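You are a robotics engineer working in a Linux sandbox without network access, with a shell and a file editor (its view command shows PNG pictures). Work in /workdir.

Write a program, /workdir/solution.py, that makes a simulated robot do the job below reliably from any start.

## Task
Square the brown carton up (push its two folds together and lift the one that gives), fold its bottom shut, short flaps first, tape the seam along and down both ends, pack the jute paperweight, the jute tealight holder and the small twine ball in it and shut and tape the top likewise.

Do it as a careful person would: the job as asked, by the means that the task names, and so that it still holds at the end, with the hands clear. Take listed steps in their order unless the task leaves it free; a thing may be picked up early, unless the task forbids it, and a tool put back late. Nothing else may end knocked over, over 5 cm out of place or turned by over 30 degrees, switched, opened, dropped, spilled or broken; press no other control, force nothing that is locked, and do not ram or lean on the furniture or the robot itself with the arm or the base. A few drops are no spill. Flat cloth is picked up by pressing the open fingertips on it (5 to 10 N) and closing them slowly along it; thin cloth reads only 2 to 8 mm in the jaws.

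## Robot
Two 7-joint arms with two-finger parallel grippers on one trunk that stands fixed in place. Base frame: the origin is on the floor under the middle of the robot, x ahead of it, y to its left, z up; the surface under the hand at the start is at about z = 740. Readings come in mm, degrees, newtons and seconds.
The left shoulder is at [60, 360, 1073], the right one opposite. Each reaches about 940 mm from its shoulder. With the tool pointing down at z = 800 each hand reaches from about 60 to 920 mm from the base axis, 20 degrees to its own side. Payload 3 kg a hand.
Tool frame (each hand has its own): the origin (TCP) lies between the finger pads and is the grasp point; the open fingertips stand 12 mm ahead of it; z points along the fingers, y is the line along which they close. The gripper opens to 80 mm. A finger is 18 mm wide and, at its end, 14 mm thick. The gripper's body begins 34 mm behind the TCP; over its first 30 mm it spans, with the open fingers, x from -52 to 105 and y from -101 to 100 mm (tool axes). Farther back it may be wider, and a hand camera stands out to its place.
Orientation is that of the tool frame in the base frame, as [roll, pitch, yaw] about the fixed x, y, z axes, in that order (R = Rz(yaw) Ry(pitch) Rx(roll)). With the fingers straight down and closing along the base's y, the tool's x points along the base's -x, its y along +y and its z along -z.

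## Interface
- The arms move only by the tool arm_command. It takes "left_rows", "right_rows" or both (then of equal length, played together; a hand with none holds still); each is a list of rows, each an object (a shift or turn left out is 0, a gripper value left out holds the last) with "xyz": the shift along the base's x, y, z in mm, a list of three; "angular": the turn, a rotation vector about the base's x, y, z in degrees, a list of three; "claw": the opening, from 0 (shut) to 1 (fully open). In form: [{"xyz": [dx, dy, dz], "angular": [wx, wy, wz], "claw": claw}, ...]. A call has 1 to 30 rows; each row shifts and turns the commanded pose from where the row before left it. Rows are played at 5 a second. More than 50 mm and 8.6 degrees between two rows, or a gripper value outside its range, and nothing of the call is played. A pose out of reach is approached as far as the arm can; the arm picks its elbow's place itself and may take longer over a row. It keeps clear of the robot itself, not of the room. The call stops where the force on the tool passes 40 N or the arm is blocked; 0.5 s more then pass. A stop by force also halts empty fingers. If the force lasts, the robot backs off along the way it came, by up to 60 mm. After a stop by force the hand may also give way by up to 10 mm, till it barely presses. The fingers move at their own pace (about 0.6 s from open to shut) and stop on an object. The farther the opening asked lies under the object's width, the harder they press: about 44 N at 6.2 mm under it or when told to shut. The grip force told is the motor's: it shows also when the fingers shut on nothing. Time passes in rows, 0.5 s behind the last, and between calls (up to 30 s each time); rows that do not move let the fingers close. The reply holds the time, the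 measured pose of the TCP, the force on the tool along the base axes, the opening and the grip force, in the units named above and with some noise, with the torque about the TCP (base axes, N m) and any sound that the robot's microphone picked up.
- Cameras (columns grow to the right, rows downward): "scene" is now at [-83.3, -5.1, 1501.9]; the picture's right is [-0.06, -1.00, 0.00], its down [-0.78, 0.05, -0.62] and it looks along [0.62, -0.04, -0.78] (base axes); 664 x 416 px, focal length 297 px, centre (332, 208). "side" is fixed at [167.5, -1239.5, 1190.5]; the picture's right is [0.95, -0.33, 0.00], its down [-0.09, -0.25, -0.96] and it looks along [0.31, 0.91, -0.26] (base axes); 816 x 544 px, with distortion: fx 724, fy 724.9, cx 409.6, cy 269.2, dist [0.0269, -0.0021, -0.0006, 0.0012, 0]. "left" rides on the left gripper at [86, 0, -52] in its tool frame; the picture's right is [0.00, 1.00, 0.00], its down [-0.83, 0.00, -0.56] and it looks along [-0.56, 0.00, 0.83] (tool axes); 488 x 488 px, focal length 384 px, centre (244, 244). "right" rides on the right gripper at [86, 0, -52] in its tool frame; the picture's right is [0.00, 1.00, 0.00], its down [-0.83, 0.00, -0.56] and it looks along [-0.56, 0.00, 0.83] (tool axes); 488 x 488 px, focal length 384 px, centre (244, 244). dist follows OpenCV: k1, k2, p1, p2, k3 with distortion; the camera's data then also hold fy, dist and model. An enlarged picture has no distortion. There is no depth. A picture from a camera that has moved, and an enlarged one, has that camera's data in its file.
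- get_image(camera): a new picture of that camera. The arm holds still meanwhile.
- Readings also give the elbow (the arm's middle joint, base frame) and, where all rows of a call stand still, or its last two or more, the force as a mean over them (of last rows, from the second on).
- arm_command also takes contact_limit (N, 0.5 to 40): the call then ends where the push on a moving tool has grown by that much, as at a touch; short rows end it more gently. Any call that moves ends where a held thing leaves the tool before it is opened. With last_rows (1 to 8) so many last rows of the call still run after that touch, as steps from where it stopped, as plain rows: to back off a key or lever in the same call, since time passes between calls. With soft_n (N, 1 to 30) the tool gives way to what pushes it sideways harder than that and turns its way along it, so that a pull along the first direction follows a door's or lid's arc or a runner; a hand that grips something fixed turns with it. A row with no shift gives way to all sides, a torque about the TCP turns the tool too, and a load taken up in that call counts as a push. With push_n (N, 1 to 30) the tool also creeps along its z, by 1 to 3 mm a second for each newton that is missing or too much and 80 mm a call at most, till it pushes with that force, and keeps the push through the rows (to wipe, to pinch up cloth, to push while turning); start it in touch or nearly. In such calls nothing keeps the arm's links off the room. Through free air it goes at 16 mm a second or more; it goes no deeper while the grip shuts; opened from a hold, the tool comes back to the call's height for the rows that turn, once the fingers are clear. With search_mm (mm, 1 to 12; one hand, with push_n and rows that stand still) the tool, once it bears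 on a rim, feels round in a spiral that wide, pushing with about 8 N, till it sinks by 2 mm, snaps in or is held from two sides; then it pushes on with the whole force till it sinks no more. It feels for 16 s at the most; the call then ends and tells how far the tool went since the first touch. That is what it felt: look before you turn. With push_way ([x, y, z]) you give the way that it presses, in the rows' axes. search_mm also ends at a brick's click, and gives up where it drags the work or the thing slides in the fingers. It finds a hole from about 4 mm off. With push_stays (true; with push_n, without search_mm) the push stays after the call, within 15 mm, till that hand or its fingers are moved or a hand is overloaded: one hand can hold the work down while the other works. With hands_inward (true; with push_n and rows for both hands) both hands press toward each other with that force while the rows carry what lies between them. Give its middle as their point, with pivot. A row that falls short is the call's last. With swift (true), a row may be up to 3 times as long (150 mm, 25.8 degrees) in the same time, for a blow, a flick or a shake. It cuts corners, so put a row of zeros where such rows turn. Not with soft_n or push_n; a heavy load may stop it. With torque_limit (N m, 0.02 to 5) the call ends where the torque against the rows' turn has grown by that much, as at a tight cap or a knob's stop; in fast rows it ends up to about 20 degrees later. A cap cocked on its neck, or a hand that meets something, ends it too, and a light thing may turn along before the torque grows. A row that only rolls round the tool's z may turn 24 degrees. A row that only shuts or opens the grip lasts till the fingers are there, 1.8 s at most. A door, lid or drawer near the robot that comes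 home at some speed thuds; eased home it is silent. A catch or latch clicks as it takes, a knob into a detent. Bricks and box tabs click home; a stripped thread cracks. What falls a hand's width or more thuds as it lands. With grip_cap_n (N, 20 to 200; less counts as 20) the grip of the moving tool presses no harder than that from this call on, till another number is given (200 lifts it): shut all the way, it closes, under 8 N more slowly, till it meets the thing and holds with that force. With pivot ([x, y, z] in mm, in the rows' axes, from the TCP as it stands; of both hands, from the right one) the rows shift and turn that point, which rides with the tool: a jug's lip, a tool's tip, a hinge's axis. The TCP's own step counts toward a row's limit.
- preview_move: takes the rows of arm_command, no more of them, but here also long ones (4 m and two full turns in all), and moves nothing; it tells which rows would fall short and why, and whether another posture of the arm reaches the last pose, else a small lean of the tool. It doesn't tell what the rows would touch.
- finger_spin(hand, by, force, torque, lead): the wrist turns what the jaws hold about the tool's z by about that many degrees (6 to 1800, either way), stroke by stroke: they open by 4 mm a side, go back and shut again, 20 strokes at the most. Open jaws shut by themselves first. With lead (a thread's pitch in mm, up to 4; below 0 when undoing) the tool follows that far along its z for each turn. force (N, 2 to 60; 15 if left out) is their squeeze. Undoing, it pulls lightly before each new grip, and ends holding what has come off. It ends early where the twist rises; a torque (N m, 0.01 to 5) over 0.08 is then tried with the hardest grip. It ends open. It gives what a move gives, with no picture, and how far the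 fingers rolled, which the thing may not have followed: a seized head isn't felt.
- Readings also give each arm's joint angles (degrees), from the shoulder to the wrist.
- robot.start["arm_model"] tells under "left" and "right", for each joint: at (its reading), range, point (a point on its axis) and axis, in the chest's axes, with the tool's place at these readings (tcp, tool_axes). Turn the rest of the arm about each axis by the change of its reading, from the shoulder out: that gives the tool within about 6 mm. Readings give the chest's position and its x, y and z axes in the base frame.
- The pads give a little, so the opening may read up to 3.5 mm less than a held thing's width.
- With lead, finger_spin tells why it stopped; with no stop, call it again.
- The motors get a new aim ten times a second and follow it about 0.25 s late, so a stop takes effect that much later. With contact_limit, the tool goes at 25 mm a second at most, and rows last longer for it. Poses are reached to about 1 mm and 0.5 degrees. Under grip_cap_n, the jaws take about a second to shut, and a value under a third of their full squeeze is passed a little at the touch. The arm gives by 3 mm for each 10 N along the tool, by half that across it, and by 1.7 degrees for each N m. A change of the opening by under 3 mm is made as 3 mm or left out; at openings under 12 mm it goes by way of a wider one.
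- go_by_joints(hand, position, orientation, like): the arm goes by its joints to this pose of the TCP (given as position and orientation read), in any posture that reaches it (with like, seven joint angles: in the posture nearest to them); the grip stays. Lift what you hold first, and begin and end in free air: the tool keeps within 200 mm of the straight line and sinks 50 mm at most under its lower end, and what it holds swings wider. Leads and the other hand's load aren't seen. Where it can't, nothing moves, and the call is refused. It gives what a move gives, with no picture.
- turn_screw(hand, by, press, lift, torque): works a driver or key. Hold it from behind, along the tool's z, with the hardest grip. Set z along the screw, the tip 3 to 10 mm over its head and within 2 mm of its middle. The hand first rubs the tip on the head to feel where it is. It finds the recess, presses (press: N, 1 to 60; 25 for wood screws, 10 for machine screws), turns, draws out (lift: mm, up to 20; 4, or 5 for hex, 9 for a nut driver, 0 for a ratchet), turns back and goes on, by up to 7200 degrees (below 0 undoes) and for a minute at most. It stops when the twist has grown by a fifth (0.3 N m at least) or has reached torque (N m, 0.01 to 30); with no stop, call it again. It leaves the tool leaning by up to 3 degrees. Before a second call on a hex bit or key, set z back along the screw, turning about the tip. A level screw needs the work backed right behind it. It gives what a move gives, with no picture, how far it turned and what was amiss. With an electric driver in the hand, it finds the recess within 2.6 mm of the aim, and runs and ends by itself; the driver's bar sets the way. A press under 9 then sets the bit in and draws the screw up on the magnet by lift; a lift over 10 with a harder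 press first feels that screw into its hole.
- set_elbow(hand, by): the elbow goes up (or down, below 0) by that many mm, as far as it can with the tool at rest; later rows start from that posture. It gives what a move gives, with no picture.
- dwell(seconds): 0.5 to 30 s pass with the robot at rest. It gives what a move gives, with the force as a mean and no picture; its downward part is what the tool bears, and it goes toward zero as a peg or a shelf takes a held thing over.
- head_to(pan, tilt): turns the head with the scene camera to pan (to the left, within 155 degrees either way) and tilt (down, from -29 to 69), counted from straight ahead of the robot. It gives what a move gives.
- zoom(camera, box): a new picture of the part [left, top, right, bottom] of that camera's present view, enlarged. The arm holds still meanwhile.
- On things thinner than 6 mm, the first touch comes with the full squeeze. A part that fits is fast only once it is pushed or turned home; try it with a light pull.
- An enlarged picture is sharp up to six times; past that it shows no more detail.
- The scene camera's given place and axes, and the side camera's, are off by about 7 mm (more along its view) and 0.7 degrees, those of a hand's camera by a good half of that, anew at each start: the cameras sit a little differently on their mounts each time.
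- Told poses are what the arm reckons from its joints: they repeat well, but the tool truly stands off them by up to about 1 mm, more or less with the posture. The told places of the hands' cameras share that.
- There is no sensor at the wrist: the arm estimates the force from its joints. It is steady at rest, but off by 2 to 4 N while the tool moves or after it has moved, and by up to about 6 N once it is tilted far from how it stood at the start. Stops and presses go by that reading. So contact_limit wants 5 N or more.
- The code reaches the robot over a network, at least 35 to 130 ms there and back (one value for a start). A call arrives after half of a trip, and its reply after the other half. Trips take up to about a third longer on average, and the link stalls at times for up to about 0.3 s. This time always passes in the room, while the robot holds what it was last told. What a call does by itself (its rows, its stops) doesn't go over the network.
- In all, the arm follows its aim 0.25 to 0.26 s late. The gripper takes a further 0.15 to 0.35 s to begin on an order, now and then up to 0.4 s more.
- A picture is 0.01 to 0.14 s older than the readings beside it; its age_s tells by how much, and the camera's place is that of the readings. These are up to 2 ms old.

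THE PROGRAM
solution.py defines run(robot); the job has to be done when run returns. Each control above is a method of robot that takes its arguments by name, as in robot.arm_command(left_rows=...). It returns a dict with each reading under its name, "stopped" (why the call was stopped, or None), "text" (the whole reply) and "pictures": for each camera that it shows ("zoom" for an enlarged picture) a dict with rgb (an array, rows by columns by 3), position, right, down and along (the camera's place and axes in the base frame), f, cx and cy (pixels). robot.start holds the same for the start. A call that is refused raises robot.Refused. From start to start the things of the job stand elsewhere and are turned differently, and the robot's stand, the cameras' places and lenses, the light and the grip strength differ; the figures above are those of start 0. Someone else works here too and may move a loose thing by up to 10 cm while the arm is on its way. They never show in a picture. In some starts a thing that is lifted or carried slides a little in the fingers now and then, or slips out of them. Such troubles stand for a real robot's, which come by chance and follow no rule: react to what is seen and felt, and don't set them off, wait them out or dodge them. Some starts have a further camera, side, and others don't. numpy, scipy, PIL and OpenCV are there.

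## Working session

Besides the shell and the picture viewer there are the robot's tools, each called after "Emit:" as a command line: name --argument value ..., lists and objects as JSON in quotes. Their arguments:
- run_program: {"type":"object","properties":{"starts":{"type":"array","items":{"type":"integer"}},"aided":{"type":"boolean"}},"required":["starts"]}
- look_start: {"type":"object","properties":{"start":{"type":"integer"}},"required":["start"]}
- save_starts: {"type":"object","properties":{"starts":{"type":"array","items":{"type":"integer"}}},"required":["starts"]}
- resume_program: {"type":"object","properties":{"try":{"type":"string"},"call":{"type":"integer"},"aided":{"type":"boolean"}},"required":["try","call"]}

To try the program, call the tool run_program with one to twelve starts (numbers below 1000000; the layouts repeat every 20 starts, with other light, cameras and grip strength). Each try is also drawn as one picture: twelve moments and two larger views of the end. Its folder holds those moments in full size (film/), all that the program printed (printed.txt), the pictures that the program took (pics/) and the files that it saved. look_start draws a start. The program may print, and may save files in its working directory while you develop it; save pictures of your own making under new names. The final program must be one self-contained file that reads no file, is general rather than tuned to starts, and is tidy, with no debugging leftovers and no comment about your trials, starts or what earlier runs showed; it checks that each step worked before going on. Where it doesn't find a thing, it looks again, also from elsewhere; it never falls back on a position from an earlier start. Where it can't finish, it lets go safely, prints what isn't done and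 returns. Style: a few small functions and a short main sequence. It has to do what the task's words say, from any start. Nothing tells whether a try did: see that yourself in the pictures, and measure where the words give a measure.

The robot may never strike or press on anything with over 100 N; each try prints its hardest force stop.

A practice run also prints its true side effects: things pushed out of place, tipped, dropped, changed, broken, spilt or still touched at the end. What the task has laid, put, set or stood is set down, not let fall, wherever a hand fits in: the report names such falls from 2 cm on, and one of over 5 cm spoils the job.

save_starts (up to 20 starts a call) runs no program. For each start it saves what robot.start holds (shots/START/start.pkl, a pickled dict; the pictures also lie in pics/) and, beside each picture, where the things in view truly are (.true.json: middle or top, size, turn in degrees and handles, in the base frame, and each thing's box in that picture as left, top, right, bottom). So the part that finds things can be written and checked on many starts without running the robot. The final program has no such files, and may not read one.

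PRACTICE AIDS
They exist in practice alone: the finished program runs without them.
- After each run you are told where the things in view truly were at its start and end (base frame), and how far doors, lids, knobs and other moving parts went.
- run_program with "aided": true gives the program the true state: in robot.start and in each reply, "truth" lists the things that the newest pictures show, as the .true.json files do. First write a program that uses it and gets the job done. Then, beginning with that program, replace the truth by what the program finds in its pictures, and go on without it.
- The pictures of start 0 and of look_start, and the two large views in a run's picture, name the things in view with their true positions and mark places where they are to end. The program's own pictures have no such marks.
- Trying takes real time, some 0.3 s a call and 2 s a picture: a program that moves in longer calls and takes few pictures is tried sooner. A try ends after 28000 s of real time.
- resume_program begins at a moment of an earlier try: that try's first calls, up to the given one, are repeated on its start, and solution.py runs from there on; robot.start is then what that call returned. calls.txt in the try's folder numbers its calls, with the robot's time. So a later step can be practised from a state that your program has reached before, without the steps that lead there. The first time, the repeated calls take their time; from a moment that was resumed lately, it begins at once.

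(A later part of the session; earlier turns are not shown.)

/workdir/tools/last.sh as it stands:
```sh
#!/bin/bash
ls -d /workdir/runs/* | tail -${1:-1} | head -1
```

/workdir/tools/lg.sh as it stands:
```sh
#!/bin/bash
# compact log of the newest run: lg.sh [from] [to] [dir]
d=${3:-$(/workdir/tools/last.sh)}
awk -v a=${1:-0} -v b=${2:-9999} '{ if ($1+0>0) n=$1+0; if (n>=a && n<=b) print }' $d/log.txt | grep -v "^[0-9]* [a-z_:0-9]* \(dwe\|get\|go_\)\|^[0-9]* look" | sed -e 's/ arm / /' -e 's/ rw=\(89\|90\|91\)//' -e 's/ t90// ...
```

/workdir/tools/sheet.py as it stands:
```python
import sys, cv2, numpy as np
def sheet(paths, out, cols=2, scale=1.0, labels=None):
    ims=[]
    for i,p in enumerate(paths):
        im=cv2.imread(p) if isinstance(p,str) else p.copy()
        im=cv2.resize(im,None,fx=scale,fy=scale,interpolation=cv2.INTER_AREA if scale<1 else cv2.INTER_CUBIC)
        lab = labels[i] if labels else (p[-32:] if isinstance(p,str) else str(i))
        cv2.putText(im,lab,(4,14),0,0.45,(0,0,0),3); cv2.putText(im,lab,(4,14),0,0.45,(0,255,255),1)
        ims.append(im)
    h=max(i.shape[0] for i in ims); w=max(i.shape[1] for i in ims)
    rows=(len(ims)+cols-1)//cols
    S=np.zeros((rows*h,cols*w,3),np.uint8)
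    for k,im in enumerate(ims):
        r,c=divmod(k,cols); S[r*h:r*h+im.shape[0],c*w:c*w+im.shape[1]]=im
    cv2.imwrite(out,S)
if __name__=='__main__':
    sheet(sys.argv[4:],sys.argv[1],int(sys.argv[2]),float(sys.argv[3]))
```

```bash
cd /workdir && tools/lg.sh 80 200 runs/046_start1 | cut -c1-115 | grep -v "w[0-9.]* $" | head -48; grep "^layout" runs/046_start1/log.txt
```

```text
80 fold_long_flaps:356 R[360 -128 1072] F[2 0 0] w80.1 | Ftf=5 lbf=76 rbf=74 C[292 -130 876] y-90
81 fold_long_flaps:357 R[360 -128 936] F[1 0 4] w79.8 | Ftf=5 lbf=93 rbf=93 C[292 -130 876] y-89
82 fold_half:350 L[293 -27 992] F[2 0 1] w31.7 | Ftf=5 lbf=93 rbf=93 C[292 -130 876] y-90
84 fold_half:353 L[330 -27 980] F[-1 -2 3] w3.4 | Fbf=34 Ftf=5 lbf=93 rbf=93 C[293 -130 876] y-90
85 fold_long_flaps:359 R[402 -325 1129] F[0 1 0] w80.1 | Fbf=34 Ftf=5 lbf=86 rbf=85 C[293 -130 877] y-90
86 fold_long_flaps:360 R[468 -296 1022] F[2 0 0] w32.2 | Fbf=34 Ftf=5 lbf=86 rbf=85 C[293 -130 876] y-90
87 fold_half:350 R[467 -232 993] F[3 -1 0] w32.2 | Fbf=34 Ftf=5 lbf=86 rbf=85 C[293 -130 877] y-90
89 fold_half:353 R[429 -232 982] F[2 2 5] w3.4 | bbf=34 Fbf=34 Ftf=5 lbf=86 rbf=86 C[293 -131 876] y-91
90 fold_long_flaps:362 L[356 -28 947] F[-3 -1 15] w3.4 R[405 -232 948] F[3 0 19] w3.6 | bbf=71 Fbf=72 Ftf=5 C[294 -
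92 fold_long_flaps:364 L[340 -27 973] F[1 -2 0] w3.4 R[420 -233 974] F[0 0 0] w3.4 | bbf=45 Fbf=45 Ftf=5 lbf=88 rbf
93 fold_long_flaps:365 L[339 -27 973] F[2 -1 0] w16.4 R[420 -233 974] F[1 0 -1] w16.4 | bbf=40 Fbf=41 Ftf=5 lbf=87 
94 fold_long_flaps:366 L[379 91 1092] F[0 0 0] w16.4 R[382 -351 1092] F[2 0 -1] w16.4 | bbf=40 Fbf=41 lbf=87 rbf=87
97 fold_long_flaps:368 L[380 -92 1011] F[2 0 3] w75.7 | bbf=40 Fbf=41 Ftf=5 lbf=87 rbf=87 C[293 -130 876] y-90
98 fold_long_flaps:369 L[381 -92 943] F[2 -1 16] w74.1 | Ftf=6 C[293 -130 876] y-90
100 fold_long_flaps:371 L[379 -92 1071] F[1 0 -1] w75.7 | bbf=53 Fbf=53 Ftf=6 lbf=88 rbf=88 C[292 -130 876] y-90
   box [ 379.  -130.8  927. ] -90.0 89.5
104 hold_shut:420 L[372 -131 1229] F[2 -1 -1] w0.0 | bbf=53 Fbf=53 lbf=88 rbf=88 C[292 -130 876] y-90
106 hold_shut:423 L[311 -99 1004] F[2 0 -1] w0.0 | bbf=53 Fbf=53 Ftf=6 lbf=88 rbf=88 C[292 -130 876] y-90
108 hold_shut:425 L[319 -99 945] F[2 -1 7] w0.0 | bbf=53 Fbf=86 Ftf=5 C[294 -130 876] y-91
109 hold_shut:426 L[320 -100 942] F[2 -1 21] w0.0 | bbf=53 Ftf=7 C[291 -130 876] y-91
113 take_gun:402 R[409 -496 924] F[-1 -1 1] w44.5 | bbf=53 Ftf=7 C[290 -130 876] y-91
123 press:437 R[382 16 1059] F[1 5 -5] w22.1 | bbf=53 Ftf=8 C[290 -130 876] y-91
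124 press:437 R[381 16 1060] F[2 5 -5] w22.1 | bbf=53 Ftf=8 C[289 -130 876] y-91
   pressed 11.7
130 lay_tape:448 R[382 -6 1126] F[3 3 6] w22.1 | bbf=53 Ftf=9 C[288 -130 876] y-91
   pressed 7.6
132 roll:432 R[382 -240 1125] F[1 5 4] w22.1 | bbf=45 btf=-4 Ftf=12 C[281 -130 875] y-91 t89
134 roll:432 R[382 -381 1073] F[3 2 -3] w22.1 | bbf=45 btf=-4 Ftf=12 C[282 -130 875] y-91 t89
   pressed 16.2
144 roll:432 R[381 -364 1028] F[2 -1 -2] w22.4 | bbf=48 Ftf=11 C[284 -127 875] y-90 HEARD rip, snap
145 roll:432 R[381 -347 1039] F[1 -3 -5] w22.4 | bbf=47 Ftf=11 C[284 -127 875] y-90
146 roll:432 R[381 -333 1048] F[2 -7 1] w22.4 | bbf=46 Ftf=11 C[284 -127 875] y-90
147 roll:432 R[381 -317 1056] F[1 -8 4] w22.4 | bbf=45 Ftf=11 C[284 -127 875] y-90
TROUBLE the tape was not cut
layout 1 work [ 380. -129.  740.] span 570.0
```

```bash
cd /workdir
grep "stand_up\|set_square" runs/046_start1/log.txt | cut -c1-150 | grep -v "go_" ; grep -n "^1\(2[5-9]\|3[0-2]\) " runs/046_start1/log.txt | cut -c1-150; ls runs/046_start10/pics/*.png runs/046_start1/film; python3 tools/sheet.py view/a.png 3 0.8 $(ls runs/046_start10/pics/*right.png) $(ls runs/046_start1/film/* | tail -3)
```

```text
50 stand_up:274 arm L[256 -81 891] F[3 1 1] w39.8 | rw=73 C[421 -157 742] y-90 t0
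51 stand_up:275 arm L[299 -68 850] F[1 -1 1] w39.8 | bbf=3 rw=71 C[428 -156 742] y-93 t0
52 stand_up:276 arm L[299 -68 851] F[3 0 2] w3.1 | bbf=3 rw=72 C[431 -156 742] y-92 t1
53 stand_up:280 arm L[412 -17 1010] F[4 -3 18] w3.1 | bbf=4 Ftf=18 ltf=-7 rw=58 C[340 -103 872] y-75 t87
54 stand_up:282 arm L[413 -18 1010] F[6 -2 28] w3.1 | bbf=4 Ftf=18 ltf=-8 rw=57 C[340 -102 872] y-75 t87
55 stand_up:283 arm L[416 -17 1013] F[0 -3 3] w32.0 | bbf=4 Ftf=10 ltf=-3 rw=57 C[344 -102 875] y-75 t87
56 stand_up:284 arm L[443 -26 1035] F[0 0 0] w32.0 | Ftf=5 rw=58 C[357 -99 876] y-75 t90
57 stand_up:285 arm L[442 -26 1081] F[1 -2 0] w32.0 | Ftf=5 rw=58 C[357 -99 876] y-75 t90
62 set_square:298 arm L[409 -8 1086] F[0 0 0] w40.0 R[473 -242 1087] F[1 0 0] w39.8 | Ftf=5 rw=58 C[357 -99 876] y-75 t90
63 set_square:299 arm L[408 -8 988] F[2 0 1] w40.0 R[473 -242 989] F[0 0 1] w39.8 | Ftf=5 rw=58 C[357 -99 876] y-75 t90
64 set_square:300 arm L[409 -8 989] F[1 1 0] w3.4 R[473 -242 989] F[0 -2 1] w3.4 | Ftf=5 rw=57 C[356 -100 876] y-75 t90
65 set_square:302 arm L[380 -8 989] F[1 0 2] w3.4 R[381 -250 989] F[1 0 0] w3.4 | Ftf=5 C[292 -129 877] y-90 t90
66 set_square:304 arm L[380 -8 989] F[2 -2 0] w32.5 R[381 -250 989] F[1 0 1] w32.5 | Ftf=5 C[292 -129 876] y-90 t90
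67 set_square:305 arm L[380 -8 1087] F[1 0 0] w32.5 R[381 -250 1087] F[1 -1 -1] w32.5 | Ftf=5 C[292 -129 876] y-90 t90
132:125 roll:432 arm R[381 14 1109] F[2 5 -4] w22.1 | bbf=53 Ftf=8 C[289 -130 876] y-91 t90
133:126 roll:432 arm R[394 -6 1186] F[3 3 -4] w22.1 | bbf=53 Ftf=8 C[289 -130 876] y-91 t90
134:127 lay_tape:446 dwe L[320 -100 942] F[4 -1 19] w0.0 R[393 -7 1187] F[3 3 -4] w22.1 | bbf=53 Ftf=8 C[289 -130 876] y-91 t90
135:128 roll:432 arm R[382 -7 1130] F[2 2 -3] w22.1 | bbf=53 Ftf=8 C[289 -130 876] y-91 t90
136:129 lay_tape:448 arm R[382 -7 1126] F[3 3 -3] w22.1 | bbf=53 Ftf=8 C[289 -130 876] y-91 t90
137:130 lay_tape:448 arm R[382 -6 1126] F[3 3 6] w22.1 | bbf=53 Ftf=9 C[288 -130 876] y-91 t90
138:131 lay_tape:448 arm R[382 -6 1126] F[3 3 6] w22.1 | bbf=53 Ftf=9 C[288 -130 876] y-91 t90
140:132 roll:432 arm R[382 -240 1125] F[1 5 4] w22.1 | bbf=45 btf=-4 Ftf=12 C[281 -130 875] y-91 t89
runs/046_start10/pics/000_left.png
runs/046_start10/pics/000_right.png
runs/046_start10/pics/000_scene.png
runs/046_start10/pics/000_side.png
runs/046_start10/pics/006_scene.png
runs/046_start10/pics/009_right.png
runs/046_start10/pics/027_right.png

runs/046_start1/film:
00_0s.png
01_15s.png
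02_34s.png
03_52s.png
04_76s.png
05_96s.png
06_124s.png
07_149s.png
08_185s.png
09_227s.png
10_267s.png
11_311s.png
```

View /workdir/view/a.png

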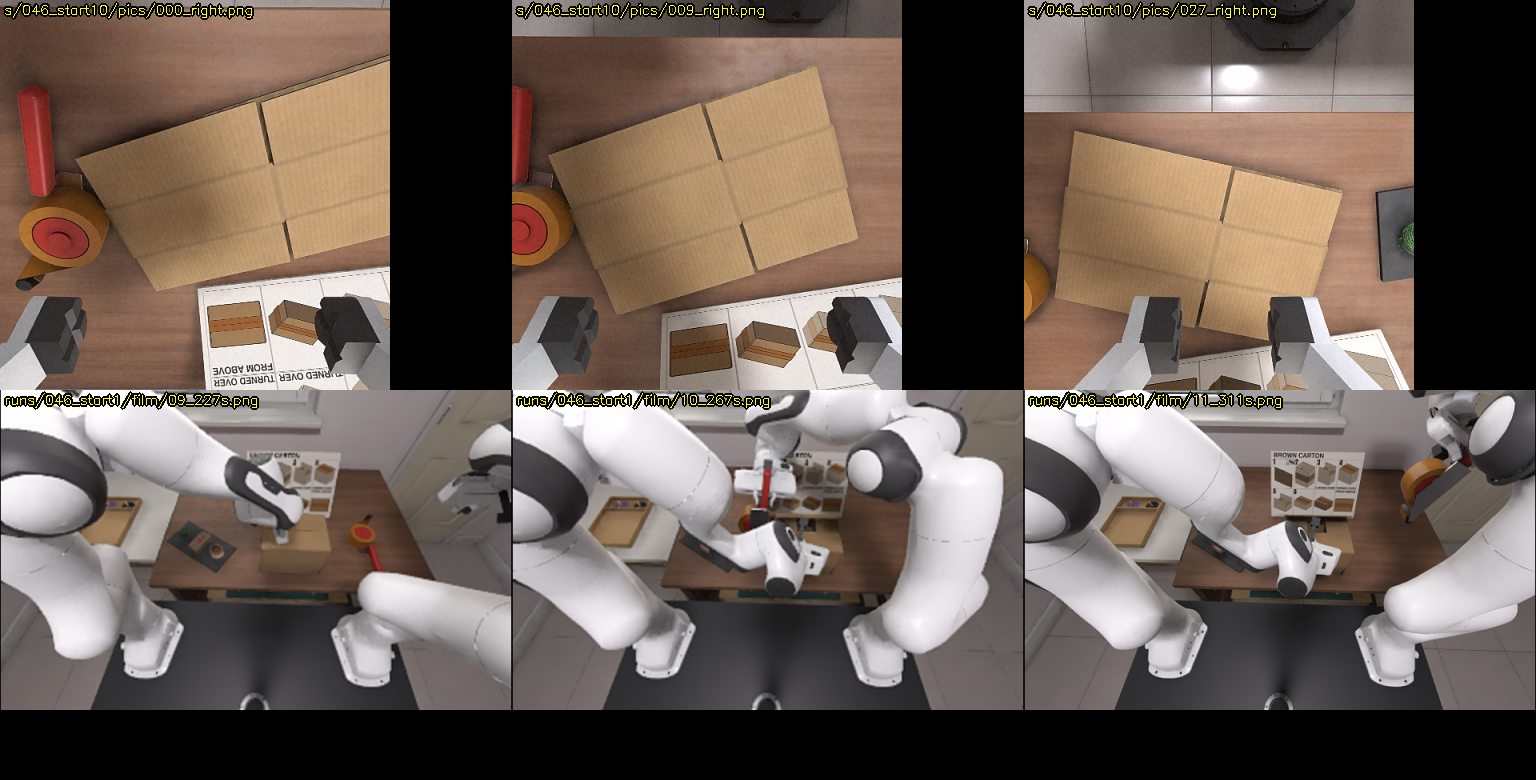

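```bash
cd /workdir && ls && wc -l final/*
```

```text
__pycache__
dev
final
pics
runs
shots
solution.py
start0
tools
view
  192 final/a_core.py
  372 final/c_steps.py
    2 final/mk.sh
   92 final/shim.py
    5 final/z_aided.py
   14 final/z_exp.py
  677 total
```

```bash
cd /workdir && cat final/a_core.py
```

```text
"""Square a flat carton up, shut and tape its bottom, pack three things, shut and tape its top.

Poses are 4 x 4 matrices in mm. A carton's frame has x along its seam (to the robot's right),
y across it (away from the robot) and z up; a gun's has its origin in the roller, x from the
handle to the roller and y towards the roll of tape.
"""
import cv2
import numpy as np
from scipy.optimize import least_squares
from scipy.spatial.transform import Rotation

X, Y, Z = np.eye(3)
LEFT, RIGHT = HANDS = ("left", "right")
SIDE = {LEFT: -1, RIGHT: 1}

TABLE = 740.0
LONG, SHORT, WALL, FLAP = 240.0, 170.0, 101.0, 85.0
END, FLANK = 123.5, 88.5                    # from the carton's middle to its outer faces
RIM_BOTTOM, RIM_TOP = 927.0, 843.5          # height of the long flaps' creases, on end and upright
TIP, ROLLER = 12.0, 12.5                    # fingertips ahead of the TCP; radius of the gun's roller


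class Trouble(Exception):
    """A step did not go as it should."""


def require(condition, complaint):
    if not condition:
        raise Trouble(complaint)


# ---------------------------------------------------------------- geometry

def vec(*values):
    return np.array(values, float)


def unit(vector):
    return vector / np.linalg.norm(vector)


def lean(start, towards, degrees):
    """The direction `start`, turned by some degrees towards another at right angles to it."""
    return start * np.cos(np.radians(degrees)) + towards * np.sin(np.radians(degrees))


def rigid(point=(0, 0, 0), rotation=np.eye(3)):
    pose = np.eye(4)
    pose[:3, :3], pose[:3, 3] = rotation, point
    return pose


def shift(x=0, y=0, z=0):
    return rigid((x, y, z))


def spin(axis, degrees):
    return rigid(rotation=Rotation.from_rotvec(axis * degrees, degrees=True).as_matrix())


def place(x, y, z, yaw):
    return shift(x, y, z) @ spin(Z, yaw)


def yaw_of(pose):
    return np.degrees(np.arctan2(pose[1, 0], pose[0, 0]))


def tool(point, along, camera):
    """A hand with its TCP at `point`, its fingers `along` and its camera towards `camera`."""
    camera = unit(camera - along * (camera @ along))
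    return rigid(point, np.column_stack([camera, np.cross(along, camera), along]))


def step_between(start, end):
    """The shift and the rotation vector (degrees) from one pose to another."""
    turn = Rotation.from_matrix(end[:3, :3] @ start[:3, :3].T)
    return end[:3, 3] - start[:3, 3], turn.as_rotvec(degrees=True)


def blend(start, end, share):
    move, turn = step_between(start, end)
    return rigid(start[:3, 3] + move * share, spin(turn, share)[:3, :3] @ start[:3, :3])


def both(frame, pose_of, *values, **named):
    """One pose for each hand, from a function of the hand's side."""
    return {hand: frame @ pose_of(SIDE[hand], *values, **named) for hand in HANDS}


# ---------------------------------------------------------------- the arms

PARKED = {hand: tool(vec(350, -600 * SIDE[hand], 1080), -Z, -X) for hand in HANDS}
PARKED_JOINTS = [-13, -33, -25, 148, -15, 63, -27]


class Arms:
    """The robot, moved by absolute poses."""

    def __init__(self, robot):
        self.robot, self.readings, self.aim = robot, dict(robot.start), {}
        self.settle()

    def call(self, control, **arguments):
        try:
            reply = getattr(self.robot, control)(**arguments)
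        except self.robot.Refused as refusal:
            raise Trouble(f"a move was refused ({refusal})") from None
        self.readings.update(reply)
        return reply

    def pose(self, hand):
        turn = Rotation.from_euler("xyz", self.readings[hand + "_orientation"], degrees=True)
        return rigid(self.readings[hand + "_position"], turn.as_matrix())

    def force(self, hand):
        return vec(*self.readings[hand + "_force"])

    def width(self, hand):
        return self.readings[hand + "_gripper_width"]

    def wait(self, seconds=0.5):
        self.call("dwell", seconds=seconds)

    def settle(self, *hands):
        """Take the measured poses as the aims; only right for hands that touch nothing."""
        self.wait()
        self.aim.update({hand: self.pose(hand) for hand in hands or HANDS})

    def grip(self, opening, *hands, force=200):
        rows = {hand + "_rows": [{"claw": opening / 80}] for hand in hands}
        self.call("arm_command", **rows, grip_cap_n=force)

    def move(self, *stages, step=40, turn=7, jaws=None, **options):
        """Go in straight lines through stages, each {hand: pose}, by `step` mm a row at most."""
        aims, rows = dict(self.aim), []
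        for stage in stages:
            steps = {hand: step_between(aims[hand], pose) for hand, pose in stage.items()}
            count = int(np.ceil(max(max(np.linalg.norm(move) / step, np.linalg.norm(by) / turn, 0.1)
                                    for move, by in steps.values())))
            rows += [{hand: {"xyz": (move / count).tolist(), "angular": (by / count).tolist()}
                      for hand, (move, by) in steps.items()}] * count
            aims.update(stage)
        hands = [hand for hand in HANDS if any(hand in stage for stage in stages)]
        claw = {} if jaws is None else {"claw": jaws / 80}
        for first in range(0, len(rows), 30):
            played = {hand + "_rows": [{**row.get(hand, {}), **claw} for row in rows[first:first + 30]]
                      for hand in hands}
            stopped = self.call("arm_command", **played, **options)["stopped"]
            if stopped:
                break
        if stopped or "push_n" in options:
            aims.update({hand: self.pose(hand) for hand in hands})
        self.aim = aims
        require(not stopped or "contact_limit" in options, f"the arm was stopped ({stopped})")
        for hand in hands:
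            move, by = step_between(self.aim[hand], self.pose(hand))
            require(np.linalg.norm(move) < 15 and np.linalg.norm(by) < 8, f"the {hand} hand fell short")
        return stopped

    def go(self, hand, *poses, **options):
        return self.move(*({hand: pose} for pose in poses), **options)

    def rise(self, height, *hands, **options):
        self.move({hand: shift(z=height) @ self.aim[hand] for hand in hands}, **options)

    def press(self, hand, way, give, point=(0, 0, 0), reach=25):
        """Push along `way` till a point that rides with the tool lags `give` mm behind its aim.

        The lag tells small forces better than the force reading. Returns how far the aim went.
        """
        start, depth = self.aim[hand], 0.0
        while True:
            missing = give - way @ ((self.aim[hand] - self.pose(hand)) @ vec(*point, 1))[:3]
            if missing < 0.5:
                return depth
            depth += missing
            require(depth < reach, f"the {hand} hand met nothing to press on")
            self.go(hand, rigid(way * depth) @ start, step=3)

    def swing(self, hand, pose, joints):
        """Go to a pose in free air by the joints, in the posture nearest to `joints`."""
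        angles = Rotation.from_matrix(pose[:3, :3]).as_euler("xyz", degrees=True)
        self.call("go_by_joints", hand=hand, position=pose[:3, 3].tolist(),
                  orientation=angles.tolist(), like=joints)
        self.aim[hand] = self.pose(hand)

    def park(self, *hands):
        """Go straight up over everything on the table, then aside."""
        self.move({hand: shift(z=max(0, 1080 - self.aim[hand][2, 3])) @ self.aim[hand] for hand in hands})
        for hand in hands:
            self.swing(hand, PARKED[hand], PARKED_JOINTS)
```

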